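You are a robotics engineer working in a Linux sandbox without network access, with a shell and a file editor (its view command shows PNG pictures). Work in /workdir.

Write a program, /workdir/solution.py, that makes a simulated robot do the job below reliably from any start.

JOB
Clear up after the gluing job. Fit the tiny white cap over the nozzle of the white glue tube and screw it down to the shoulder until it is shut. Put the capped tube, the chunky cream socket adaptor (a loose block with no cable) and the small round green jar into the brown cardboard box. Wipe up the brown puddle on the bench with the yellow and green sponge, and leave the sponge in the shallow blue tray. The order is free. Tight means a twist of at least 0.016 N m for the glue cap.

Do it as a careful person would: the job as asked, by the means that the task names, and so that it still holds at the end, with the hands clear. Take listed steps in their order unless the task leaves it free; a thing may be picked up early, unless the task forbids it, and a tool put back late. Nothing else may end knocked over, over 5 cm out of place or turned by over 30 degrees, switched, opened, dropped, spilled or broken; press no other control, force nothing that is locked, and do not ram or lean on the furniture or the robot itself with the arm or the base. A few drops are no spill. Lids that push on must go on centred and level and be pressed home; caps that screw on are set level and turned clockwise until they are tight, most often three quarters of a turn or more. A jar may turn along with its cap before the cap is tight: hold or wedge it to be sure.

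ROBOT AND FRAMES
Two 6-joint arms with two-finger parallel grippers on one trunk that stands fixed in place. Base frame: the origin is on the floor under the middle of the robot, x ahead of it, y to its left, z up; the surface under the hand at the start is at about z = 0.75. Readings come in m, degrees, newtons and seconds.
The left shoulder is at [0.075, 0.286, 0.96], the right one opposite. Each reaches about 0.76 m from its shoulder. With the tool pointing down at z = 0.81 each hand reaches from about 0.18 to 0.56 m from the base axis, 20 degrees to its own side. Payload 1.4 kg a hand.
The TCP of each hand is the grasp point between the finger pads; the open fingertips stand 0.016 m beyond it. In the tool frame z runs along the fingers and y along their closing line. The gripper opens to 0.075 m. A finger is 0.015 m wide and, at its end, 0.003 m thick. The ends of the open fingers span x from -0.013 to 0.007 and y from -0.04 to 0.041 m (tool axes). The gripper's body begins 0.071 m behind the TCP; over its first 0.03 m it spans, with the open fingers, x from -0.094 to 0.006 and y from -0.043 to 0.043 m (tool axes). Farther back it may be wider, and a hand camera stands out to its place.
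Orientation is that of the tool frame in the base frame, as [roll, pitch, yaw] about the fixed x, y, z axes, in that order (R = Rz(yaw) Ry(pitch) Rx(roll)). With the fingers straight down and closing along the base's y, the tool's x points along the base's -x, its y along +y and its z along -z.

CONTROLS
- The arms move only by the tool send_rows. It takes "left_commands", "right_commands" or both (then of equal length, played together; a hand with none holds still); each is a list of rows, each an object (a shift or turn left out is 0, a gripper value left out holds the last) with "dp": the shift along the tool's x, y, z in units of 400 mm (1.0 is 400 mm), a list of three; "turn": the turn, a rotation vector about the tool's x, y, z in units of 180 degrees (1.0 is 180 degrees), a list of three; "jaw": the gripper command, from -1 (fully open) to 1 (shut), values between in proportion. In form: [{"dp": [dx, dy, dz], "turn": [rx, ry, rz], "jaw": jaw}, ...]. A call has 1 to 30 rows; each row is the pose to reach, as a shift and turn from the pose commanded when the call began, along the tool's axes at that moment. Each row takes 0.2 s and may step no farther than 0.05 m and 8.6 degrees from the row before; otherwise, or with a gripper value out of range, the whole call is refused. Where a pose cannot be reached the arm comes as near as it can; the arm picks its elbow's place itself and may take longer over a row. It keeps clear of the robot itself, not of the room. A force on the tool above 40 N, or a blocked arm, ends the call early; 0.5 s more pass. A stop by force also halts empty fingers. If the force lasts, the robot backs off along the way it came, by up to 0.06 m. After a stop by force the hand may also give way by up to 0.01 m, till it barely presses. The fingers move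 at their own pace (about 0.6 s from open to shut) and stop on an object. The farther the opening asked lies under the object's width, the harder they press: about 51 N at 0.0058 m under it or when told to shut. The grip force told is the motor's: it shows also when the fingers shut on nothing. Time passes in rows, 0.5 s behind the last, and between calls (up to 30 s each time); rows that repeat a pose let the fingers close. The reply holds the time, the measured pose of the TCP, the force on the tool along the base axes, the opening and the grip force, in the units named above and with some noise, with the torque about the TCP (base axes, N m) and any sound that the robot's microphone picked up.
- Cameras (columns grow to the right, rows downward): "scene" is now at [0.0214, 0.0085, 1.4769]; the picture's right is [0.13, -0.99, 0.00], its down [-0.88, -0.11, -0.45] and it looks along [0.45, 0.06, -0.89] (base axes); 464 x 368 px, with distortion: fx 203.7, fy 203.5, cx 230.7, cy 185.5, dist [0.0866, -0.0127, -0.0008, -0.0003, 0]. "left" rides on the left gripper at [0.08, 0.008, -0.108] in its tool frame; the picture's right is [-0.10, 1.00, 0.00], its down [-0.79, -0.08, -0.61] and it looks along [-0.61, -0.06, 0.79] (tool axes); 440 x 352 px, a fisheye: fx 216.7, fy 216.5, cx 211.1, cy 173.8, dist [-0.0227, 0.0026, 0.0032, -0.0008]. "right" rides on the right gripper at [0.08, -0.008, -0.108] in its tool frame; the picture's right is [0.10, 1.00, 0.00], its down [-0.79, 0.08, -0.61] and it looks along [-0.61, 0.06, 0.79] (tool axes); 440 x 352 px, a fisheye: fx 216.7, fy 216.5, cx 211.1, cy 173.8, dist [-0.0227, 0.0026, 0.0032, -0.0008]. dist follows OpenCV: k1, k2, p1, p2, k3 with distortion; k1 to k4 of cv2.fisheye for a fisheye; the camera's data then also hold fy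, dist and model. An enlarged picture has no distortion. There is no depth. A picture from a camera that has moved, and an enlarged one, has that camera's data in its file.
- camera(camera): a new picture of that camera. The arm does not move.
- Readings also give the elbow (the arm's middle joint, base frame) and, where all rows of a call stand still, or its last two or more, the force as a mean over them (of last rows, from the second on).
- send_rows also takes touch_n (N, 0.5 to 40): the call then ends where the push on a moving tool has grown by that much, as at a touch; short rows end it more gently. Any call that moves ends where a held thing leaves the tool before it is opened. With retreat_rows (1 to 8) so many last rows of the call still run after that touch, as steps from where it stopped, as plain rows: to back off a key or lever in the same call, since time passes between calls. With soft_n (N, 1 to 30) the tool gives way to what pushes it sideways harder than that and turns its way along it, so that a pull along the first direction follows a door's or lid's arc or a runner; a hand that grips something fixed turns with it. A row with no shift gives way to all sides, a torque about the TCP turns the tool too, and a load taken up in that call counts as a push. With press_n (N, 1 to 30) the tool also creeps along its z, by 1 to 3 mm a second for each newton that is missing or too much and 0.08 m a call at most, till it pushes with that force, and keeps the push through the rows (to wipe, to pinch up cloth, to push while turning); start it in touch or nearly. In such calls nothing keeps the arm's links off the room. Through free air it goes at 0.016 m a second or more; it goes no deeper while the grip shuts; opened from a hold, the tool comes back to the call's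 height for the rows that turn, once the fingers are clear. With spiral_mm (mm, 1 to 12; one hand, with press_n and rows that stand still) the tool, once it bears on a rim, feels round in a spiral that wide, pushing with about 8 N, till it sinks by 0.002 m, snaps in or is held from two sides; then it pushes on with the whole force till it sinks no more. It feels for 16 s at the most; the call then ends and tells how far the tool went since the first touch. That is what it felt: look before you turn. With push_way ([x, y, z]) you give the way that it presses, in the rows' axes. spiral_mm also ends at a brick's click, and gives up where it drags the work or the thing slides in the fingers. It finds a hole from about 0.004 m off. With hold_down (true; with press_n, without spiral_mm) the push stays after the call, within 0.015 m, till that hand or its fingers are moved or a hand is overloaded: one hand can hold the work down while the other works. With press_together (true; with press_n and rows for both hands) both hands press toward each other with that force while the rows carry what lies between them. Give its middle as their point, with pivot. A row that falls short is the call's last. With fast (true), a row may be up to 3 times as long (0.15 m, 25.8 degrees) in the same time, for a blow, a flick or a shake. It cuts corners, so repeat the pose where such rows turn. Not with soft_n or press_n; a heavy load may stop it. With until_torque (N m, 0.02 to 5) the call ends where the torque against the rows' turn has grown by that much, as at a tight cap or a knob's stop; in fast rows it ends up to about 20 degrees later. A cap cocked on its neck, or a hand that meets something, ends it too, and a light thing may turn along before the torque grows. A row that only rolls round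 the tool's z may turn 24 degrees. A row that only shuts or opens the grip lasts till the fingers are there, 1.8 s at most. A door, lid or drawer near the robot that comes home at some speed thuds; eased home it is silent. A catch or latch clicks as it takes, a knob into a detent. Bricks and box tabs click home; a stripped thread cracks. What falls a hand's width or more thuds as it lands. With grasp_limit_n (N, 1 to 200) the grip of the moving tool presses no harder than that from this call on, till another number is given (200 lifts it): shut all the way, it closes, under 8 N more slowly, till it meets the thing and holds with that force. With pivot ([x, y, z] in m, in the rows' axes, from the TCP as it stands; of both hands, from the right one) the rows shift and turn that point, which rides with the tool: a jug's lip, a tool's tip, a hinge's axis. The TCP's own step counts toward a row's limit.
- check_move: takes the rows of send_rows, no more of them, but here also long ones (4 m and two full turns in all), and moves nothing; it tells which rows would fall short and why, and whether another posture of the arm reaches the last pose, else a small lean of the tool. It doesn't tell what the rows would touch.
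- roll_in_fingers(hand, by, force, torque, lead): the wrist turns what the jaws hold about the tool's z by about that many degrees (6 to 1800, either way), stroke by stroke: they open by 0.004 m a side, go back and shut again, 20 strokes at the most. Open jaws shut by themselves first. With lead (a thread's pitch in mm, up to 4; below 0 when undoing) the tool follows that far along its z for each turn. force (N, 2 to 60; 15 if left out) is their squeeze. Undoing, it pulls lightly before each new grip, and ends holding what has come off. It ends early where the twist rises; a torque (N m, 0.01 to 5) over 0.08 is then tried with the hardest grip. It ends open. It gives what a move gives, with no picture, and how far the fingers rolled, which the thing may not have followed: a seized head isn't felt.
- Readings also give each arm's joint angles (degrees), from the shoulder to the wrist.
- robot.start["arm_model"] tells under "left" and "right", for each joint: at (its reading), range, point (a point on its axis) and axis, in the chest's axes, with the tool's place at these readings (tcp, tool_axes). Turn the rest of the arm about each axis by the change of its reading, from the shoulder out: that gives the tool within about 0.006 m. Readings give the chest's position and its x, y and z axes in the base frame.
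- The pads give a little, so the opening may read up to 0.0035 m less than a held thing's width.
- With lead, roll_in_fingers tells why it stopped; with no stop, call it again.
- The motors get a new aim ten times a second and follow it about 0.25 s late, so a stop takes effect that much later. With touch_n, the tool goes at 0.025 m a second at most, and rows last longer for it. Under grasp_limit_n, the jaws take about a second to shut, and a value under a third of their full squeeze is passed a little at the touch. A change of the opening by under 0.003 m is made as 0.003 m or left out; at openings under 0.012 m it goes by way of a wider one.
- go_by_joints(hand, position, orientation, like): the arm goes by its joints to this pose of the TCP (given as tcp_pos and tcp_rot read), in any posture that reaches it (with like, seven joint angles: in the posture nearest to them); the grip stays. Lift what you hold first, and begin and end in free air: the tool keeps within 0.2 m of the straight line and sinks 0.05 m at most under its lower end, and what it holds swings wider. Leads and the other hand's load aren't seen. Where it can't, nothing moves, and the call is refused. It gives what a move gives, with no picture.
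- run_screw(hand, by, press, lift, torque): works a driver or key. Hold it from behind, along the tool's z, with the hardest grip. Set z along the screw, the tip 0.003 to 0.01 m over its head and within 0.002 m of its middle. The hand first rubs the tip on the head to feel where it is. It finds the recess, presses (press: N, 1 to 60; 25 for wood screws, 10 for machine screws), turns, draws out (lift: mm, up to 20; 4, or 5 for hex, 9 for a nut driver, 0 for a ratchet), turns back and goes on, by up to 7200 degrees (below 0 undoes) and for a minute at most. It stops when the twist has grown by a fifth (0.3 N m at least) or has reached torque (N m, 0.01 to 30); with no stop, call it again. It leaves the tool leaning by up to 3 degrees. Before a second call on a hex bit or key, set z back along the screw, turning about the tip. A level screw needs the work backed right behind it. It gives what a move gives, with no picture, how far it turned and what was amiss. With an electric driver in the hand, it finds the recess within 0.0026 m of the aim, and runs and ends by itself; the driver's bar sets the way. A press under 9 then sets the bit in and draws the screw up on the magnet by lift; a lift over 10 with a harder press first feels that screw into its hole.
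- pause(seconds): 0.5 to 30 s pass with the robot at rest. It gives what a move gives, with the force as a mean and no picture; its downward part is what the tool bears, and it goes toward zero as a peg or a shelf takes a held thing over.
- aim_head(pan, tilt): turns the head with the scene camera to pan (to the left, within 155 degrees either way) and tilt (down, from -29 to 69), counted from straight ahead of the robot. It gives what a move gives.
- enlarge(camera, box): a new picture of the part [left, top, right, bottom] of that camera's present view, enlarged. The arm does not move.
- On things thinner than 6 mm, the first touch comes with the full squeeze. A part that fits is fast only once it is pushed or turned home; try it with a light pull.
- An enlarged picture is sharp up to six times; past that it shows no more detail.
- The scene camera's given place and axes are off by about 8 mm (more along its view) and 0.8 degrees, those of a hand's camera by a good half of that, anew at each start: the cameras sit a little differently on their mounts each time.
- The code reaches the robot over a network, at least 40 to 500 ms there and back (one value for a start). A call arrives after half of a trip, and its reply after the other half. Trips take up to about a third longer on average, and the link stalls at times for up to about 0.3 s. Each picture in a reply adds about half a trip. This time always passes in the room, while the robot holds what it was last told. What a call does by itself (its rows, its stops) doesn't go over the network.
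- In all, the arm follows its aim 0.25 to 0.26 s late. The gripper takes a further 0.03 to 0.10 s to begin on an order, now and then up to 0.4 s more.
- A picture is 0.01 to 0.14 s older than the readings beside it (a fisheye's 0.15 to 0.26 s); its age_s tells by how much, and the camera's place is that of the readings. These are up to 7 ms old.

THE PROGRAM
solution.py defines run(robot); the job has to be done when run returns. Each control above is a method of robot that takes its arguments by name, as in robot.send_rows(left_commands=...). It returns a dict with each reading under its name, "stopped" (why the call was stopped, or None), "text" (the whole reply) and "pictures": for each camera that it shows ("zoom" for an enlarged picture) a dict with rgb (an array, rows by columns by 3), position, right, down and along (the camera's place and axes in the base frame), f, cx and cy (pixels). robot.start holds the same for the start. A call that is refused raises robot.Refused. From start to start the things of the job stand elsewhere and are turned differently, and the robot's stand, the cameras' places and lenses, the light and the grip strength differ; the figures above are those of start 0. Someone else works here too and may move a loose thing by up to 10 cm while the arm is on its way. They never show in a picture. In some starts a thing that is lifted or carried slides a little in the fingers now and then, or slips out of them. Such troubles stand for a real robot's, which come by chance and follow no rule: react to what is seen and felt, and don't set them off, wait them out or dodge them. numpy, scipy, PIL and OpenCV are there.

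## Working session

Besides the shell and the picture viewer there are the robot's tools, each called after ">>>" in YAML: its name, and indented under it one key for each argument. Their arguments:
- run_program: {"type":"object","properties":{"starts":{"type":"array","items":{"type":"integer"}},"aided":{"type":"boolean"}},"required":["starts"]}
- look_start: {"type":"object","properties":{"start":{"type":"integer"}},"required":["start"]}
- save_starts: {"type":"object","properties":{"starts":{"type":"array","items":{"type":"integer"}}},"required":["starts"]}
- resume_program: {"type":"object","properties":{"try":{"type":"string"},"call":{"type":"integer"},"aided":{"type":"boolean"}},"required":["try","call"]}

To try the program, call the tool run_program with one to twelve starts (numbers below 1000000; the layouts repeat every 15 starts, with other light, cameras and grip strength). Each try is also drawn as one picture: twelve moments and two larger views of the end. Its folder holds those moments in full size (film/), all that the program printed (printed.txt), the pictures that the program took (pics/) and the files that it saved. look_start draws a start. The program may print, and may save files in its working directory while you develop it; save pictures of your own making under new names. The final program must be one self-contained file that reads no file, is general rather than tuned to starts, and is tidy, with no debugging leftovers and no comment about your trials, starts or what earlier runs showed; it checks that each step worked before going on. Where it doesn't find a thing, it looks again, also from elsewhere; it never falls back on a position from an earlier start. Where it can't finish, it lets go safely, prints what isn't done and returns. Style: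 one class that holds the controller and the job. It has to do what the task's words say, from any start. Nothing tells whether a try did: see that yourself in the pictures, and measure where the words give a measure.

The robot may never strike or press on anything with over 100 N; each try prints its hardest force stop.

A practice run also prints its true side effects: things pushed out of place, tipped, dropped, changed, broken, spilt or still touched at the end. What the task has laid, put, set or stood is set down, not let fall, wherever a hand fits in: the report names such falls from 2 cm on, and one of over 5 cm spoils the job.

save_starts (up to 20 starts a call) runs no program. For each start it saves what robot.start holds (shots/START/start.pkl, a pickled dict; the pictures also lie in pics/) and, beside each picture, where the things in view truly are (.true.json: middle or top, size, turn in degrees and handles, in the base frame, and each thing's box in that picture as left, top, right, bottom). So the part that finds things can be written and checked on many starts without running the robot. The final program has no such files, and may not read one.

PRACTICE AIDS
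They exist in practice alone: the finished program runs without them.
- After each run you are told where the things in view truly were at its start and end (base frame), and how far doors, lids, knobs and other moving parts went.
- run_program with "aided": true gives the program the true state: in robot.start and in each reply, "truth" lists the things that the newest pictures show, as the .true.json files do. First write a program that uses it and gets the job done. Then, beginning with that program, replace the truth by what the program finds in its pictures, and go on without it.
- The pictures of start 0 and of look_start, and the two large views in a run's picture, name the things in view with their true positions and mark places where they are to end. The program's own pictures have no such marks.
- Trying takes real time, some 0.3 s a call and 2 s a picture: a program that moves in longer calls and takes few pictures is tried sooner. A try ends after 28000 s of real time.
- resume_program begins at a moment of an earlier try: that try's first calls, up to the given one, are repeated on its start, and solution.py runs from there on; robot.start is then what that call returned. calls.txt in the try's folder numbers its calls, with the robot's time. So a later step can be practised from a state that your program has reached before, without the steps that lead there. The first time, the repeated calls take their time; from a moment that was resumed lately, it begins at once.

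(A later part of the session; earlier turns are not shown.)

```bash
cd /workdir/dev; cat p1_core.py p2_fing.py
```

```text
class Job:
    def __init__(self, robot):
        self.robot = robot
        self.state = dict(robot.start)
        self.command = {hand: self.reading(hand) for hand in HANDS}
        self.jaw = {hand: -1.0 for hand in HANDS}
        self.offset = {hand: (np.zeros(3), np.eye(3)) for hand in HANDS}
        self.lag = {hand: JOINT_LAG for hand in HANDS}
        self.arm = {hand: self.arm_model(hand) for hand in HANDS}
        self.eye = {hand: make_view(robot.start['pictures'][hand]) for hand in HANDS}
        self.mount = {}
        for hand, view in self.eye.items():
            pos, rot = self.reading(hand)
            self.mount[hand] = (rot.T @ (view.pos - pos), rot.T @ view.rot)
        self.sift = cv2.SIFT_create(contrastThreshold=0.01)
        self.sightings = {hand: [] for hand in HANDS}
        self.head = None
        self.gauged = False
        self.stirred = False
        self.things = {}
        self.packed = {}
        self.to_turn = None
        self.tight = False
        self.attempts, self.failures = Counter(), Counter()
        self.daring = 0
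        self.load = {hand: None for hand in HANDS}

    # ---- arms

    def call(self, control, **arguments):
        if self.stirred and arguments.get('camera') in HANDS:  # a hand's pictures are older than its readings
            self.robot.pause(seconds=0.5)
        reply = getattr(self.robot, control)(**arguments)
        self.state.update(reply)
        self.stirred = control in ('send_rows', 'go_by_joints')
        return reply

    def reading(self, hand):
        rot = Rotation.from_euler('xyz', self.state[hand + '_tcp_rot'], degrees=True).as_matrix()
        return np.array(self.state[hand + '_tcp_pos'], float), rot

    def pose(self, hand):
        """Where the tool is in the working frame."""
        (pos, rot), (shift, twist) = self.reading(hand), self.offset[hand]
        return pos + shift, rot @ twist

    def as_read(self, hand, pos, rot):
        shift, twist = self.offset[hand]
        return np.asarray(pos, float) - shift, rot @ twist.T

    def width(self, hand):
        return self.state[hand + '_width']

    def arm_model(self, hand):
        model, chest = self.state['arm_model'][hand], np.array(self.state['chest position'])
        at, limits, points, axes = (np.delete(np.array(model[key]), 2, 0) for key in ('at', 'range', 'point', 'axis'))
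        limits = limits + (1.5, -1.5)
        limits[2, 0] = 30.0  # a straighter elbow is hard to steer
        return SimpleNamespace(at=np.radians(at), limits=np.radians(limits), points=points + chest, axes=unit(axes),
                               pos=model['tcp'] + chest,
                               rot=Rotation.from_matrix(np.array(model['tool_axes']).T).as_matrix())

    def forward(self, hand, angles):
        """The tool's position and rotation, and each joint's point and axis, for one or many sets of angles."""
        arm, points, axes = self.arm[hand], [], []
        steps = rotation((angles - arm.at)[..., None] * arm.axes)
        rot, shift = np.broadcast_to(np.eye(3), angles.shape[:-1] + (3, 3)), 0.0
        for joint, (point, axis) in enumerate(zip(arm.points, arm.axes)):
            points.append(rot @ point + shift)
            axes.append(rot @ axis)
            rot = rot @ steps[..., joint, :, :]
            shift = points[-1] - rot @ point
        return rot @ arm.pos + shift, rot @ arm.rot, np.stack(points, -2), np.stack(axes, -2)

    def inverse(self, hand, pos, rot, angles):
        """Joint angles, near the given ones, at which the tool reads so or as nearly as can be, and whether it does."""
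        low, high = np.minimum(self.arm[hand].limits[:, 0], angles), np.maximum(self.arm[hand].limits[:, 1], angles)
        for _ in range(25):
            at, now, points, axes = self.forward(hand, angles)
            error = np.concatenate([pos - at, 0.07 * rotvec(rot @ np.swapaxes(now, -1, -2))], -1)[..., None]
            reached = np.linalg.norm(error, axis=(-2, -1)) < 3e-5
            if reached.all():
                break
            effect = np.concatenate([np.cross(axes, at[..., None, :] - points), 0.07 * axes], -1)
            for _ in range(3):  # joints that would pass their limits are left out
                step = np.linalg.solve(effect @ np.swapaxes(effect, -1, -2) + 1e-5 * np.eye(6), effect @ error)[..., 0]
                effect[np.where(step < 0, angles <= low, angles >= high)] = 0
            step *= 0.5 / np.maximum(np.abs(step).max(-1, keepdims=True), 0.5)
            angles = np.clip(angles + step, low, high)
        return angles, reached

    def solve(self, hand, pos, rot):
        """Joint angles for one or many working-frame poses, and whether each is within reach."""
        pos, rot = self.as_read(hand, pos, rot)
        out = pos - 0.2 * rot[..., 2] - 0.044 * rot[..., 0] - self.arm[hand].points[0]
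        bearing = np.arctan2(out[..., 1], out[..., 0])
        roll = (bearing - np.arctan2(rot[..., 1, 1], rot[..., 0, 1]) + 1.5 * np.pi) % (2 * np.pi) - np.pi
        seed = np.radians([0, 45, 80, 45, 90, 0]) + np.zeros(bearing.shape + (6,))
        mirror = self.arm[hand].axes[0, 2]
        seed[..., 0], seed[..., 5] = mirror * bearing, mirror * np.clip(roll, -2, 2)
        return self.inverse(hand, pos, rot, seed)

    def angles(self, hand):
        """The joint angles at which the arm's model gives the tool's reading."""
        return self.inverse(hand, *self.reading(hand), np.radians(np.delete(self.state[hand + '_joint angles'], 2)))[0]

    def flaws(self, hand, angles):
        """How the tool's place and turn change with each of the errors in DOUBT."""
        pos, rot, points, axes = self.forward(hand, angles)
        none, each = np.zeros((3, 3)), np.eye(3)
        return np.block([[np.cross(axes, pos - points).T, each, none, none], [axes.T, none, each, rot]])

    def expect(self, hand, angles):
        """Sets the hand's offset to what its sightings so far foretell at these joint angles."""
        effects, seen = [np.diag(1 / DOUBT)], [np.zeros(len(DOUBT))]
        for then, error in self.sightings[hand]:
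            weight = np.repeat([500, 170], 3) / (0.3 + np.linalg.norm(angles - then))
            effects.append(self.flaws(hand, then) * weight[:, None])
            seen.append(error * weight)
        error = self.flaws(hand, angles) @ np.linalg.lstsq(np.concatenate(effects), np.concatenate(seen), rcond=None)[0]
        self.offset[hand] = error[:3], rotation(error[3:] @ self.forward(hand, angles)[1])

    def play(self, hand, path, **options):
        """Sends a hand along a list of (position, rotation, jaw), given as readings. Tells whether a torque ended it."""
        for first in range(0, len(path), 30):
            (origin, axes), part = self.command[hand], path[first:first + 30]
            rows = [dict(dp=(axes.T @ (pos - origin) / 0.4).tolist(), turn=(rotvec(axes.T @ rot) / np.pi).tolist(),
                         jaw=float(jaw)) for pos, rot, jaw in part]
            reply = self.call('send_rows', **{hand + '_commands': rows}, **options)
            short = 'out of reach' in reply['text'] and 'row %d:' % len(rows) in reply['text']
            self.command[hand], self.jaw[hand] = self.reading(hand) if short else part[-1][:2], part[-1][2]
            if reply['stopped']:
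                self.command = {each: self.reading(each) for each in HANDS}
            if reply['stopped'] and 'until_torque' in options:
                return 'torque' in reply['stopped']
            if reply['stopped']:
                raise RuntimeError('the %s hand stopped: %s' % (hand, reply['stopped']))
        return False

    # ---- cameras

    def zoom(self, camera, box):
        return make_view(self.call('enlarge', camera=camera, box=[int(round(v)) for v in box])['pictures']['zoom'])

    def head_zoom(self, points):
        """An enlarged head picture that holds these points."""
        uv = project(self.head, points)
        middle, half = (uv.min(0) + uv.max(0)) / 2, max(np.ptp(uv, axis=0).max() / 2, 38)
        size = np.array(self.head.rgb.shape[1::-1])
        view = self.zoom('scene', np.r_[np.maximum(middle - half, 0), np.minimum(middle + half, size)])
        return placed(view, self.head.pos, view.rot)

    def hand_view(self, hand, target, half):
        """An enlarged picture of a hand's camera round a point, placed in the working frame."""
        whole = placed(self.eye[hand], *self.camera_pose(hand))
        size = np.array(whole.rgb.shape[1::-1])
        middle = np.clip(project(whole, target), half, size - half)
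        return placed(self.zoom(hand, np.r_[middle - half, middle + half]), *self.camera_pose(hand))

    def camera_pose(self, hand):
        (pos, rot), (place, axes) = self.pose(hand), self.mount[hand]
        return pos + rot @ place, rot @ axes

    def register(self, hand, view):
        """Corrects the hand's pose, and the view's with it, by the bench marks that the view shows."""
        image, seen = top_view(view)
        if seen.sum() < 5000:
            return False
        keys, descriptors = self.sift.detectAndCompute(gray(image), cv2.erode(np.uint8(seen), np.ones((7, 7))))
        if len(keys) < 20:
            return False
        points = plan_points([key.pt for key in keys])
        near = np.flatnonzero(((self.landmarks > points.min(0) - 0.04) & (self.landmarks < points.max(0) + 0.04)).all(1))
        pairs = cv2.BFMatcher().knnMatch(descriptors, self.descriptors[near], k=2)
        pairs = np.array([(p[0].queryIdx, near[p[0].trainIdx]) for p in pairs
                          if len(p) == 2 and p[0].distance < 0.85 * p[1].distance]).reshape(-1, 2).astype(int)
        points, marks = points[pairs[:, 0]], self.landmarks[pairs[:, 1]]
        close = np.linalg.norm(points - marks, axis=1) < 0.06
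        if close.sum() < 20:
            return False
        points, marks = points[close], marks[close]
        agree = cv2.findHomography(points[:, :2], marks[:, :2], cv2.RANSAC, 0.0009)[1].ravel() > 0
        if agree.sum() < 20:
            return False
        local, marks = (points[agree] - view.pos) @ view.rot, marks[agree]

        def misfit(change):
            ray = local @ (cv2.Rodrigues(change[3:])[0] @ view.rot).T
            pos = view.pos + change[:3]
            hit = pos + ray * (BENCH - pos[2]) / ray[:, 2:]
            return np.r_[(hit - marks)[:, :2].ravel() / 0.0004, change[:3] / 0.01, change[3:] / 0.05]

        change = optimize.least_squares(misfit, np.zeros(6), loss='soft_l1', x_scale=0.01).x
        if np.linalg.norm(change[:3]) > 0.055 or np.linalg.norm(change[3:]) > 0.2 or np.median(np.abs(misfit(change))) > 1.5:
            return False
        view.pos, view.rot = view.pos + change[:3], cv2.Rodrigues(change[3:])[0] @ view.rot
        (place, axes), (pos, rot) = self.mount[hand], self.reading(hand)
        tool = view.rot @ axes.T
        self.offset[hand] = (view.pos - tool @ place - pos, rot.T @ tool)
        self.sightings[hand].append((self.angles(hand), np.r_[self.offset[hand][0], rotvec(tool @ rot.T)]))
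        self.matched = int(agree.sum())
        return True

    def fit_fingers(self, hand, view):
        """The shift of the hand's camera, in tool axes, that lays the fingertips' outline onto the picture."""
        points, outward = [], []
        for sign in (1, -1):
            face = np.array([0.0, sign * (self.width(hand) / 2 + 0.0001), TIP])
            for first, last, normal in (((6.5, 0, 0), (-3, 0, 0), (0, -1, 0)),
                                        ((7.1, 0.3, 0), (7.1, 1.0, 0), (1, 0, 0)),
                                        ((7.6, 1.3, 0), (7.6, 2.1, 0), (1, 0, 0)),
                                        ((6.8, 3.15, 0), (5.5, 3.8, 0), (0.45, 0.9, 0))):
                points.append(face + np.linspace(first, last, 8) * (0.001, 0.001 * sign, 0.001))
                outward += [np.multiply(normal, (1, sign, 1))] * 8
        points, outward = np.concatenate(points), np.array(outward)
        view, shift = placed(view, *self.mount[hand]), np.zeros(3)
        for gap, spread, count in ((0.0012, 0.004, 1500), (0.0004, 0.0007, 300)):
            image = log_gray(view, gap * 2000)
            shift, quality = search(lambda s: np.tanh(contrast(view, image, points - s[:, None], outward, gap) / 0.6).mean(1),
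                                    shift, [spread] * 3, count=count)
        return shift, quality

    def survey(self):
        """Parks the arms, makes the top view of the bench and finds the things and the free room in it."""
        for hand in HANDS:
            self.park(hand)
        if self.head is None:
            self.call('aim_head', pan=0, tilt=58)
            self.head = make_view(self.call('camera', camera='scene')['pictures']['scene'])
        image, edges = None, np.linspace(AREA[2], AREA[3], 4)
        for index in (0, 2, 1):
            tile, seen = top_view(self.head_zoom([(x, y, BENCH) for x in (AREA[0] + 0.04, AREA[1]) for y in edges[index:index + 2]]))
            image = tile if image is None else np.where(seen[..., None], tile, image)
        self.plan = overhead(image, self.head.pos)
        caps = [self.things[name].pos for name in CAPS if name in self.things]
        self.find_things()
        bare = bare_bench(self.plan) * (1 - covered(self.plan, self.things))
        self.room = cv2.distanceTransform(bare, cv2.DIST_L2, 3) * PIXEL
        keys, self.descriptors = self.sift.detectAndCompute(gray(image), bare)
        self.landmarks = plan_points([key.pt for key in keys])
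        self.boldness = np.array([key.response for key in keys]) ** 2
        dark = cv2.morphologyEx(np.uint8(tones(self.plan)[..., 2] < -0.8), cv2.MORPH_OPEN, np.ones((45, 45)))
        dark[round((AREA[1] - 0.5) / PIXEL):] = 0
        dark[np.maximum(likeness(self.plan, 'card'), likeness(self.plan, 'moss')) + likeness(self.plan, 'blue') > 0.3] = 0
        self.to_tall = cv2.distanceTransform(1 - cv2.morphologyEx(dark, cv2.MORPH_OPEN, np.ones((31, 31))), cv2.DIST_L2, 3) * PIXEL
        if not self.tight:
            self.find_cap(self.plan, self.room > 0.006, caps)
        self.find_puddle(bare)

    def find_things(self):
        old = self.things
        self.things = {name: thing for name in THINGS for thing in [locate(self.plan, name, old.get(name))] if thing}
        if 'box' in old and 'box' in self.things:
            self.things['box'].yaw -= 180 * round((self.things['box'].yaw - old['box'].yaw) / 180)
        sponge, tube = self.things.get('sponge'), self.things.get('tube')
        if sponge:
            tray = fit_parts(self.plan, 'tray', sponge.pos, sponge.yaw, 1 - np.float32(covered(self.plan, {'sponge': sponge})))
            if tray.match > max(LEAST_MATCH['tray'], getattr(self.things.get('tray'), 'match', 0)):
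                self.things['tray'] = tray
        adaptor = self.things.get('adaptor')
        if tube and 'adaptor' not in self.packed:
            raised = self.head.pos + (tube.pos - self.head.pos) * (1 - SIZE['adaptor'][2] / (self.head.pos[2] - BENCH))
            if not adaptor or np.linalg.norm((raised - adaptor.pos)[:2]) < 0.025:
                tube = self.things['tube'] = fit_thing(self.plan, 'tube', raised, tube.yaw)
                self.things['adaptor'] = SimpleNamespace(pos=np.r_[tube.pos[:2], BENCH], yaw=tube.yaw)
        for name in CARGO:
            self.note_packing(name)
        self.place_packed()

    def inside(self, name, container):
        """Whether a thing lies within the walls of the box or the tray."""
        if name not in self.things or container not in self.things:
            return False
        thing, around = self.things[name], self.things[container]
        points = (thing.pos + footprint(name) @ turn(UP, thing.yaw).T - around.pos) @ turn(UP, around.yaw)
        return bool((np.abs(points) < np.array(SIZE[container]) / 2 + 0.002)[:, :2].all())

    def note_packing(self, name):
        thing, box = self.things.get(name), self.things.get('box')
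        if self.inside(name, 'box'):
            self.packed[name] = (thing.pos - box.pos) @ turn(UP, box.yaw), thing.yaw - box.yaw
        elif thing and box and getattr(thing, 'match', 0) > LEAST_MATCH[name] + 0.15:
            self.packed.pop(name, None)

    def place_packed(self):
        box = self.things.get('box')
        for name, (pos, yaw) in self.packed.items() if box else ():
            self.things[name] = SimpleNamespace(pos=box.pos + turn(UP, box.yaw) @ pos, yaw=box.yaw + yaw)

    def find_cap(self, plan, mask, guesses=()):
        """Notes the cap where it stands or lies on the masked part of a top view, if it does."""
        places = [*specks(plan, mask, 14), *guesses]
        fits = [('cap', fit_standing(plan, pos, 0.004, (0.0015, 0.0008), 0.12)) for pos in places]
        if self.to_turn is None:
            fits += [('fallen cap', fit_fallen(plan, pos, 0, (0.005, 0.005, 180))) for pos in places]
            for name, cap in fits[len(places):]:  # it cannot have rolled far from where it is worked on
                cap.match -= 0.05 + 0.4 * max(np.linalg.norm(cap.pos - STATION) - 0.25, 0)
        name, cap = max(fits, key=lambda fit: fit[1].match)
        if cap.match > 0.72:
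            self.things[name] = cap

    def find_puddle(self, bare):
        """Notes the points of the brown patches that lie on the bench and are wider than its stains."""
        wet = (likeness(self.plan, 'brown') > 0.5) * (1 - covered(self.plan, self.things))
        labels, count = ndimage.label(cv2.morphologyEx(wet, cv2.MORPH_OPEN, np.ones((7, 7))))
        self.puddle = np.zeros((0, 3))
        for label in range(1, count + 1):
            patch = np.uint8(labels == label)
            border = cv2.dilate(patch, np.ones((25, 25))) > cv2.dilate(patch, np.ones((13, 13)))
            if bare[border].mean() > 0.6:
                self.puddle = np.r_[self.puddle, plan_points(np.argwhere(patch)[:, ::-1])]

    def look(self, hand, target=None):
        """A picture of the hand's camera, whole or enlarged round a point, by which the hand's pose is corrected."""
        if target is None:
            view = placed(make_view(self.call('camera', camera=hand)['pictures'][hand]), *self.camera_pose(hand))
        else:
            view = self.hand_view(hand, target, 130)
        self.register(hand, view)
        return view

    def calibrate(self, hand):
        """Finds where the hand's camera sits, by the fingertips against a free part of the bench that is rich in marks."""
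        grid = plan_points(np.argwhere(self.room[::25, ::25] > 0.03)[:, ::-1] * 25)
        marks = (np.linalg.norm(grid[:, None, :2] - self.landmarks[:, :2], axis=-1) < 0.06) @ self.boldness
        behind = np.min([sample(self.room, plan_pixels(grid + (0.035, side, 0))[None])[0] for side in (-0.04, 0.04)], 0)
        cost = self.strain(hand, grid + UP * 0.022, np.broadcast_to(DOWN, (len(grid), 3, 3)), 0.07, rise=0.04)
        cost -= 100 * np.minimum(behind, 0.02) + 12 * np.minimum(marks / marks.max(), 0.4)
        for _ in range(4):
            spot = grid[cost.argmin()]
            self.travel(hand, spot + UP * 0.06, DOWN, 0.05)
            self.grip(hand, 0.05)
            shift, match = self.fit_fingers(hand, self.hand_view(hand, self.pose(hand)[0], 75))
            if match > 0.6:
                self.mount[hand] = (self.mount[hand][0] + shift, self.mount[hand][1])
                if self.register(hand, self.hand_view(hand, spot, 130)):
                    return spot
            cost += 3 * (np.linalg.norm(grid - spot, axis=1) < 0.05)
        raise RuntimeError('the %s hand could not be located' % hand)

    def gauge(self, hand):
        """Corrects the head camera's height, which sets the scale of the top view, by a light touch of the bench."""
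        spot = self.calibrate(hand)
        self.glide(hand, (spot + UP * 0.03, DOWN), step=0.015)
        self.glide(hand, (spot + UP * 0.005, DOWN), step=0.005)
        view = self.hand_view(hand, spot, 130)
        located, (pos, rot) = self.register(hand, view), self.pose(hand)
        self.lift(hand)
        if not located:
            raise RuntimeError('the %s hand could not be located' % hand)
        tips = (pos + hand_points(self.width(hand))[:4] @ rot.T)[:, 2].min() - 0.001
        scale = np.clip((view.pos[2] - tips) / (view.pos[2] - BENCH), 0.96, 1.04)
        self.head.pos = np.r_[self.head.pos[:2], BENCH + (self.head.pos[2] - BENCH) * scale]
        self.sightings[hand], self.gauged = [], True
```

```bash
cd /workdir/dev; cat p3_move.py p4_plan.py p5_hand.py p6_wipe.py
```

```text
    # ---- moves

    def spaced(self, start, rows, step):
        """The rows, with more of them between any that lie too far apart."""
        path, (origin, axes) = [], start
        for pos, rot, jaw in rows:
            spin = rotvec(rot @ axes.T)
            count = int(max(np.linalg.norm(pos - origin) / step, np.degrees(np.linalg.norm(spin)) / 8.4)) + 1
            path += [(origin + (pos - origin) * part, rotation(spin * part) @ axes, jaw) for part in np.arange(1, count + 1) / count]
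            origin, axes = pos, rot
        return path

    def led(self, hand, angles, change, deadband):
        """The reading to aim at for this change of the joints, each led by the lag that its friction causes."""
        return self.forward(hand, angles + change + self.lag[hand] * np.clip(change / deadband, -1, 1) + JOINT_SAG)[:2]

    def glide(self, hand, *poses, step=0.03, opening=None, **options):
        """Goes through these working-frame poses in straight lines."""
        jaw = self.jaw[hand] if opening is None else 1 - 2 * opening / FULL_OPENING
        rows, last = [], self.angles(hand)
        for pos, rot, _ in self.spaced(self.reading(hand), [(*self.as_read(hand, *pose), jaw) for pose in poses], step):
            angles, _ = self.inverse(hand, pos, rot, last)
            rows.append((*self.led(hand, last, angles - last, 0.002), jaw))
            last = angles
        return self.play(hand, self.spaced(self.command[hand], rows, 0.048), **options)

    def trim(self, hand, pos, point=(0, 0, 0), across=0.0006, along=0.0015):
        """Brings a point of the tool to a place with the shoulder and the wrist, which stick less than the elbow."""
        for _ in range(6):
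            now, rot = self.pose(hand)
            error = (pos - now) @ rot - point
            if np.linalg.norm(error[:2]) < across and abs(error[2]) < along:
                break
            angles, change = self.angles(hand), np.zeros(6)
            at, _, points, axes = self.forward(hand, angles)
            effect = rot.T @ np.cross(axes, at + rot @ point - points).T
            used, rows = ([3, 4], [0, 1]) if abs(error[2]) < along else ([1, 3, 4], [0, 1, 2])
            change[used] = np.clip(np.linalg.solve(effect[np.ix_(rows, used)], error[rows]), -0.04, 0.04)
            self.play(hand, self.spaced(self.command[hand], [(*self.led(hand, angles, change, 0.001), self.jaw[hand])], 0.048))
            short = (angles + change - self.angles(hand)) * np.sign(change) * (np.abs(change) > 0.001)
            self.lag[hand] = np.clip(self.lag[hand] + 0.4 * short, 0, 1.6 * JOINT_LAG)

    def grip(self, hand, opening, force=None):
        row = (*self.command[hand], 1 - 2 * min(opening / FULL_OPENING, 1))
        self.play(hand, [row] * 3, **({} if force is None else {'grasp_limit_n': force}))

    def travel(self, hand, pos, rot, opening=None):
        """Goes to a pose along a line in joint space, high enough that hand and load clear what stands on the way."""
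        first, last, (shift, twist) = self.angles(hand), self.solve(hand, pos, rot)[0], self.offset[hand]
        parts = np.linspace(0, 1, int(np.abs(last - first).max() / 0.13) + 3)
        way, rots = self.forward(hand, first + (last - first) * parts[:, None])[:2]
        way, rots, body, load = way + shift, rots @ twist, hand_points(FULL_OPENING), self.load[hand]
        if load:
            body = np.r_[body, (footprint(load.name) - UP * (slack(load.name) - 0.012) - load.pos) @ load.rot]
        body = body @ np.swapaxes(rots, 1, 2)
        floor = (self.ground(way[:, None] + body, load and load.name) + 0.028 - body[..., 2]).max()
        way[:, 2] = np.maximum(way[0, 2] + (way[-1, 2] - way[0, 2]) * parts, floor)
        self.glide(hand, *[(way[0], rots[0])] * 2, *zip(way, rots), step=0.04)
        self.expect(hand, last)
        self.glide(hand, (pos, rot), opening=opening)
        self.check_load(hand)

    def lift(self, hand):
        """Opens fingers that hold no load, and rises a little."""
        if not self.load[hand] and self.jaw[hand] > 0.9:
            self.grip(hand, self.width(hand) + 0.015)
        pos, rot = self.pose(hand)
        self.glide(hand, (np.r_[pos[:2], min(pos[2] + 0.04, 1.0)], rot), step=0.015)

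    def park(self, hand):
        """Takes a hand out of the head's view, and lets its aim start afresh from there."""
        pos, rot = PARK[hand]
        if np.linalg.norm(self.pose(hand)[0] - pos) > 0.04:
            if self.head is None:
                self.glide(hand, (pos, rot), step=0.04)
            else:
                self.travel(hand, pos, rot)
            self.command[hand] = self.reading(hand)
            self.call('go_by_joints', hand=hand, position=self.state[hand + '_tcp_pos'],
                      orientation=self.state[hand + '_tcp_rot'], like=self.state[hand + '_joint angles'])

    # ---- planning

    def ground(self, points, ignore):
        """The height of what stands under each point or near it."""
        height = BENCH + 0.14 * (sample(self.to_tall, plan_pixels(points)) < 0.02)
        for name, thing in self.things.items():
            beyond = np.abs((points - thing.pos) @ turn(UP, thing.yaw)) - np.array(SIZE[name]) / 2
            near = (beyond[..., :2].max(-1) < 0.025) & (name != ignore)
            height = np.maximum(height, near * (thing.pos[2] + SIZE[name][2]))
        return height

    def clearance(self, points, ignore=()):
        """How far each set of points stays from the things on the bench."""
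        gaps = [block_distance(points, name, thing) for name, thing in self.things.items() if name not in ignore]
        tall = sample(self.to_tall, plan_pixels(points))
        return np.min(gaps + [np.hypot(tall, np.maximum(points[..., 2] - BENCH - 0.14, 0))], 0).min(-1)

    def strain(self, hand, pos, rot, opening, ignore=(), rise=0.07):
        """Cost of working at each of these poses: it grows near other things and near the limits of the joints."""
        cost = 0.0
        for lift in (0, rise):
            angles, reached = self.solve(hand, pos + UP * lift, rot)
            room = np.degrees(np.abs(self.arm[hand].limits - angles[..., None]).min(-1))
            cost = cost + np.where(reached, 0, 100) + (np.maximum([7, 7, 26, 7, 7, 14] - room, 0) ** 2).sum(-1) / 500
        points = pos[..., None, :] + hand_points(opening) @ np.swapaxes(rot, -1, -2)
        gap = np.minimum(self.clearance(points, ignore), points[..., -24:, 2].min(-1) - BENCH)
        return cost + (np.maximum(0.02 - gap, 0) / 0.01) ** 3

    def holds(self, name, upright):
        """Tool poses that take a thing, in the thing's frame, and the cost of their lean."""
        yaws = np.arange(0, 360, 20) if name in ('jar', 'cap') else (0,) if upright else (0, 180)
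        lean = LEAN_TO_TAKE if upright and name == 'fallen cap' else 0
        leans = ((0,), (0,)) if upright else (np.arange(-32, 33, 8), (-8, -4, 0, 4, 8))
        shifts = np.array([(0, 0, 0)] + ([] if upright else OTHER_HOLDS.get(name, [])), float)
        yaw, pitch, roll, shift = (grid.ravel() for grid in np.meshgrid(yaws, *leans, range(len(shifts))))
        rot = turn(UP, yaw) @ DOWN @ turn((1, 0, 0), roll) @ turn((0, 1, 0), pitch + lean)
        lowest = (hand_points(SIZE[name][1])[:4] @ np.swapaxes(rot, 1, 2))[..., 2].min(-1)
        pos = (GRIPS[name].along, 0, 0) + shifts[shift] - rot @ PAD * (1, 1, 0) + UP * (GRIPS[name].height - lowest)[:, None]
        return pos, rot, (pitch / 20) ** 2 + (roll / 7) ** 2 + 2.5 * (shift > 0)

    def best_holds(self, hand, name, upright=False):
        """A few good holds on a thing where it lies, the best first."""
        thing, (pos, rot, cost) = self.things[name], self.holds(name, upright)
        ignore = (name, 'adaptor') if thing.pos[2] > BENCH + 0.02 else (name,)
        where, axes = carried(thing.pos, thing.yaw, pos, rot)
        cost = cost + self.strain(hand, where, axes, GRIPS[name].opening, ignore)
        if name == 'fallen cap':  # it may have rolled up to a cable
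            tips = where[:, None] + hand_points(GRIPS[name].opening)[:4] @ np.swapaxes(axes, 1, 2)
            cost += 10 * sample(cv2.dilate(likeness(self.plan, 'black'), np.ones((3, 3))), project(self.plan, tips + UP * 0.004)).mean(1)
        return [SimpleNamespace(name=name, pos=pos[k], rot=rot[k], cost=cost[k]) for k in np.argsort(cost)[:20]]

    def best_place(self, hand, hold, places):
        """The best of the places (positions, turns, costs) for a thing that is held so, with the cost."""
        pos, yaw, cost = places
        opening = GRIPS[hold.name].most + 0.005
        ignore = (hold.name, 'tray') if hold.name == 'sponge' else (hold.name,)
        cost = cost + self.strain(hand, *carried(pos, yaw, hold.pos, hold.rot), opening, ignore)
        return SimpleNamespace(pos=pos[cost.argmin()], yaw=yaw[cost.argmin()], cost=cost.min())

    def best_hold(self, hand, name, places):
        """The hold that serves best both to take a thing and to set it at one of the places."""
        holds = self.best_holds(hand, name)
        for hold in holds:
            hold.cost += self.best_place(hand, hold, places).cost
        return min(holds, key=lambda hold: hold.cost)

    def roomy(self, name, pos, yaws, margin):
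        """All pairs of these positions and turns at which a thing fits, with their outlines and a cost for tight ones."""
        pos, yaw = np.repeat(pos, len(yaws), 0), np.tile(yaws, len(pos))
        points = pos[:, None] + footprint(name) @ np.swapaxes(turn(UP, yaw), 1, 2) + UP * 0.008
        gap = self.clearance(points, (name,))
        fits = gap > min(0.006, gap.max() - 0.002)
        return pos[fits], yaw[fits], points[fits], (np.maximum(margin - gap[fits], 0) / 0.008) ** 2

    def bench_places(self, name, near):
        """Free places on the bare bench, the nearer to a point the better."""
        grid = plan_points(np.argwhere(self.room[::25, ::25] > SIZE[name][1] / 2 + 0.008)[:, ::-1] * 25)
        grid = grid[np.argsort(np.linalg.norm(grid - near, axis=1))[:160]]
        pos, yaw, points, cost = self.roomy(name, grid, np.arange(0, 360, 30.0), 0.03)
        edge = sample(self.room, plan_pixels(points)).min(-1)
        cost = cost + (np.maximum(0.02 - edge, 0) / 0.008) ** 2 + 4 * np.linalg.norm(pos - near, axis=1)
        best = np.argsort(cost)[:900]
        return pos[best], yaw[best], cost[best]

    def box_places(self, name):
        """Free places on the floor of the box, the farther from its middle the better, which leaves room for more."""
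        box = self.things['box']
        local = np.array([(x, y, 0.003) for x in np.linspace(-0.063, 0.063, 15) for y in np.linspace(-0.048, 0.048, 13)])
        yaws = box.yaw + np.arange(0, 360, 30 if name == 'jar' else 90)
        pos, yaw, points, cost = self.roomy(name, box.pos + local @ turn(UP, box.yaw).T, yaws, 0.016)
        inside = (np.abs((points - box.pos) @ turn(UP, box.yaw))[..., :2] < np.array(SIZE['box'][:2]) / 2).all((1, 2))
        return pos, yaw, cost + 100 * ~inside - 12 * np.linalg.norm(pos - box.pos, axis=1)

    def tray_places(self):
        tray = self.things['tray']
        return np.array([tray.pos + UP * 0.002] * 2), tray.yaw + np.array([0, 180]), np.zeros(2)

    # ---- taking and setting down

    def check_load(self, hand):
        load = self.load[hand]
        if load and not GRIPS[load.name].least < self.width(hand) < GRIPS[load.name].most:
            raise RuntimeError('the %s is not held well' % load.name)

    def sight(self, hand, name):
        """Checks with the hand's camera that a thing is still where it was, and notes its exact place."""
        old = self.things[name]
        view = self.look(hand, old.pos + UP * SIZE[name][2] / 2)
        if name == 'cap':
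            new = fit_standing(self.hand_view(hand, old.pos, 40), old.pos, 0.003, (0.001, 0.0003), 0.06)
        elif name == 'fallen cap':
            new = fit_fallen(self.hand_view(hand, old.pos, 45), old.pos, old.yaw, (0.003, 0.003, 8))
        else:
            new = fit_thing(view, name, old.pos, old.yaw)
            new.yaw = old.yaw if name == 'jar' else new.yaw
        moved = np.linalg.norm(new.pos - old.pos)
        near, lenience = (0.002, 0.6) if name in CAPS else (0.003, 0.35)
        if new.match < LEAST_MATCH[name] * (lenience if moved < near else 1) or moved > 0.012:
            raise RuntimeError('the %s is not where it was' % name)
        self.things[name] = new
        return new

    def pick(self, hand, hold):
        """Takes a thing with this hold and lifts it a little."""
        name, opening, force = hold.name, GRIPS[hold.name].opening, GRIPS[hold.name].force
        if hold.cost > self.daring:
            raise RuntimeError('the %s hand has no way to take the %s' % (hand, name))
        if not self.sightings[hand]:
            self.calibrate(hand)
        thing = self.things[name]
        pos, rot = carried(thing.pos, thing.yaw, hold.pos, hold.rot)
        self.travel(hand, pos + UP * 0.07, rot, opening)
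        thing = self.sight(hand, name)
        pos, rot = carried(thing.pos, thing.yaw, hold.pos, hold.rot)
        self.glide(hand, (pos + UP * (SIZE[name][2] + 0.006), rot), step=0.02)
        if name == 'fallen cap':  # from this close the fingers hide it
            self.look(hand, thing.pos)
        else:
            thing = self.sight(hand, name)
        pos, rot = carried(thing.pos, thing.yaw, hold.pos, hold.rot)
        self.glide(hand, (pos + UP * (SIZE[name][2] + 0.003), rot), (pos + UP * 0.002, rot), step=0.012)
        if np.linalg.norm(self.pose(hand)[0] - pos) > 0.011:
            raise RuntimeError('something is in the way at the %s' % name)
        low = GRIPS[name].height < 0.002  # it is widest so low down that the fingertips must rest on what it lies on
        for rise in (0, 0.004):  # fingers that stay too wide have caught what lies under the thing
            self.trim(hand, pos + UP * (rise + 0.003 * low), across=0.0006 if name in CAPS else 0.0015)
            if low and not rise:
                self.glide(hand, (pos - UP * 0.006, rot), step=0.004)
            self.grip(hand, 0, force)
            if self.width(hand) < GRIPS[name].most:
                break
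            self.grip(hand, opening)
        if not GRIPS[name].least < self.width(hand) < GRIPS[name].most:
            raise RuntimeError('the fingers have missed the %s' % name)
        pos, rot = self.pose(hand)
        level, closing = turn(UP, thing.yaw), hold.rot[:, 1]
        local = (pos - thing.pos) @ level
        self.load[hand] = SimpleNamespace(name=name, pos=local - closing * ((local - hold.pos) @ closing), rot=level.T @ rot,
                                          home=np.r_[thing.pos[:2], BENCH])
        self.packed.pop(name, None)
        self.glide(hand, (pos + UP * 0.025, rot), step=0.012)
        self.check_load(hand)

    def put(self, hand, place):
        """Sets the hand's load down at a place, lets go and rises."""
        load = self.load[hand]
        pos, rot = carried(place.pos, place.yaw, load.pos, load.rot)
        self.glide(hand, (np.r_[pos[:2], self.pose(hand)[0][2]], rot), (pos + UP * 0.015, rot), step=0.02)
        self.glide(hand, (pos, rot), step=0.006)
        self.check_load(hand)
        if self.pose(hand)[0][2] - pos[2] > slack(load.name) + 0.008:
            raise RuntimeError('something is in the way under the %s' % load.name)
        self.grip(hand, GRIPS[load.name].opening if load.name in CAPS else GRIPS[load.name].most + 0.005)
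        self.things[load.name], self.load[hand] = SimpleNamespace(pos=place.pos, yaw=place.yaw), None
        pos, rot = self.pose(hand)
        for rise in (0.013, 0.022) if load.name == 'sponge' else ():  # the fingers can open wide only above the tray's rim
            self.glide(hand, (pos + UP * rise, rot), step=0.006)
            self.grip(hand, FULL_OPENING)
            if self.width(hand) > FULL_OPENING - 0.002:
                break
            self.grip(hand, GRIPS['sponge'].most + 0.005)
        self.glide(hand, (pos + UP * 0.075, rot), step=0.015)

    def put_on_bench(self, hand, places):
        load = self.load[hand]
        place = self.best_place(hand, load, places)
        pos, rot = carried(place.pos, place.yaw, load.pos, load.rot)
        self.travel(hand, pos + UP * 0.025, rot)
        self.look(hand, place.pos)
        self.put(hand, place)

    def unhidden(self, hand, view):
        """The mask of the part of a hand's picture that neither the hand nor its load hides."""
        (pos, rot), load = self.pose(hand), self.load[hand]
        block = pos + (corners(load.name, ORIGIN) - load.pos) @ load.rot @ rot.T
        hidden = np.uint8(likeness(view, 'black') > 0.5)
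        cv2.fillConvexPoly(hidden, cv2.convexHull(np.int32(project(view, (block[:, None] + block) / 2)).reshape(-1, 2)), 1)
        return 1 - np.float32(cv2.dilate(hidden, np.ones((9, 9)), borderType=cv2.BORDER_CONSTANT, borderValue=1))

    def sight_container(self, hand, name):
        """Finds the box or the tray past the hand's load, where it was or round about there."""
        old, view = self.things[name], self.look(hand)
        seen, steps = self.unhidden(hand, view), np.linspace(-0.08, 0.08, 5)
        fits = [fit_parts(view, name, old.pos + (x, y, 0), old.yaw, seen) for x in steps for y in steps]
        new = max(fits, key=lambda fit: fit.match - np.linalg.norm(fit.pos - old.pos))
        if new.match < LEAST_MATCH[name]:
            raise RuntimeError('the %s is not where it was' % name)
        self.things[name] = new
        self.place_packed()
        return new

    def put_into(self, hand, container, places):
        """Sets the hand's load down in the box or the tray, wherever that has got to."""
        load = self.load[hand]
        for _ in range(4):
            old, place = self.things[container], self.best_place(hand, load, places())
            if place.cost > 30:
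                break
            pos, rot = carried(place.pos, place.yaw, load.pos, load.rot)
            over, height = old.pos - 0.022 * rot[:, 0], pos[2] + SIZE[container][2] + slack(load.name) + 0.008
            if container == 'box':  # only an upright hand sees enough of its rim
                height, rot = height + 0.04 * np.hypot(*rot[:2, 2]), frame(-UP, rot[:, 0])
                over = old.pos + 0.012 * rot[:, 0]
            self.travel(hand, np.r_[over[:2], height], rot)
            new = self.sight_container(hand, container)
            if np.linalg.norm(new.pos - old.pos) < 0.015 and abs(new.yaw - old.yaw) < 8:
                place.pos = new.pos + turn(UP, new.yaw - old.yaw) @ (place.pos - old.pos)
                place.yaw += new.yaw - old.yaw
                return self.put(hand, place)
        raise RuntimeError('the %s cannot be set into the %s' % (load.name, container))

    def within_reach(self, hand, name, upright=False):
        """Whether the hand can take a thing where it lies. If not, either hand moves it to where it can."""
        hold = self.best_holds(hand, name, upright)[0]
        if hold.cost < 2.2:
            return True
        pos, yaw, cost = self.bench_places(name, np.r_[self.things[name].pos[:2], BENCH])
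        taking = [self.strain(hand, *carried(pos, yaw, *local), GRIPS[name].opening, (name,))
                  for local in list(zip(*self.holds(name, True)[:2]))[:2]]
        cost = cost + 2 * np.min(taking, 0)
        best = np.argsort(cost)[:250]
        places = pos[best], yaw[best], cost[best]
        holds = {helper: self.best_hold(helper, name, places) for helper in HANDS}
        helper = min(HANDS, key=lambda helper: holds[helper].cost)
        if hold.cost < min(holds[helper].cost, 10):
            return True
        self.pick(helper, holds[helper])
        self.put_on_bench(helper, places)
        return False

    def pack(self, name):
        """Puts a thing into the box."""
        if not self.load['left']:
            if not self.within_reach('left', name):
                return
            self.pick('left', self.best_hold('left', name, self.box_places(name)))
        self.put_into('left', 'box', lambda: self.box_places(name))
        self.note_packing(name)

    # ---- wiping

    def strokes(self, hold):
        """The sponge's turn and the corners of a loop along which it covers the puddle, with the cost."""
        yaws = np.arange(0, 360, 15.0)
        level = turn(UP, yaws)
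        local = self.puddle @ level
        low, high = local.min(1), local.max(1)
        reach = np.maximum((high - low) / 2 - (0.032, 0.0, 0.0), (0.005, 0.03, 0.0))
        loop = ((low + high)[:, None] / 2 + reach[:, None] * [(-1, -1, 0), (-1, 1, 0), (1, 1, 0), (1, -1, 0)]) @ np.swapaxes(level, 1, 2)
        points = loop[:, :, None] + (footprint('sponge') @ np.swapaxes(level, 1, 2))[:, None] + UP * 0.008
        cost = self.strain('right', *carried(loop, np.repeat(yaws[:, None], 4, 1), hold.pos, hold.rot), 0.05, ('sponge',), 0.03)
        cost = (cost + (np.maximum(0.03 - self.clearance(points, ('sponge',)), 0) / 0.012) ** 3).max(1)
        return yaws[cost.argmin()], loop[cost.argmin()], cost.min()

    def wipe(self):
        holds = self.best_holds('right', 'sponge')
        for hold in holds:
            hold.cost += self.strokes(hold)[2] + self.best_place('right', hold, self.tray_places()).cost
        self.pick('right', min(holds, key=lambda hold: hold.cost))
        load = self.load['right']
        yaw, loop, cost = self.strokes(load)
        if cost > 20:
            raise RuntimeError('there is no room to wipe')
        way, rot = carried(loop, yaw, load.pos, load.rot)
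        self.travel('right', way[0] + UP * 0.02, rot)
        self.look('right', loop.mean(0))
        self.glide('right', (way[0] - UP * 0.004, rot), step=0.008)
        self.glide('right', *[(pos - UP * 0.005, rot) for pos in [*way[1:], way[0]] * 4], step=0.016)
        self.glide('right', (way[0] + UP * 0.025, rot), step=0.012)
        self.check_load('right')
        self.put_sponge_away()

    def put_sponge_away(self):
        if not self.load['right']:
            self.pick('right', self.best_hold('right', 'sponge', self.tray_places()))
        self.put_into('right', 'tray', self.tray_places)
```

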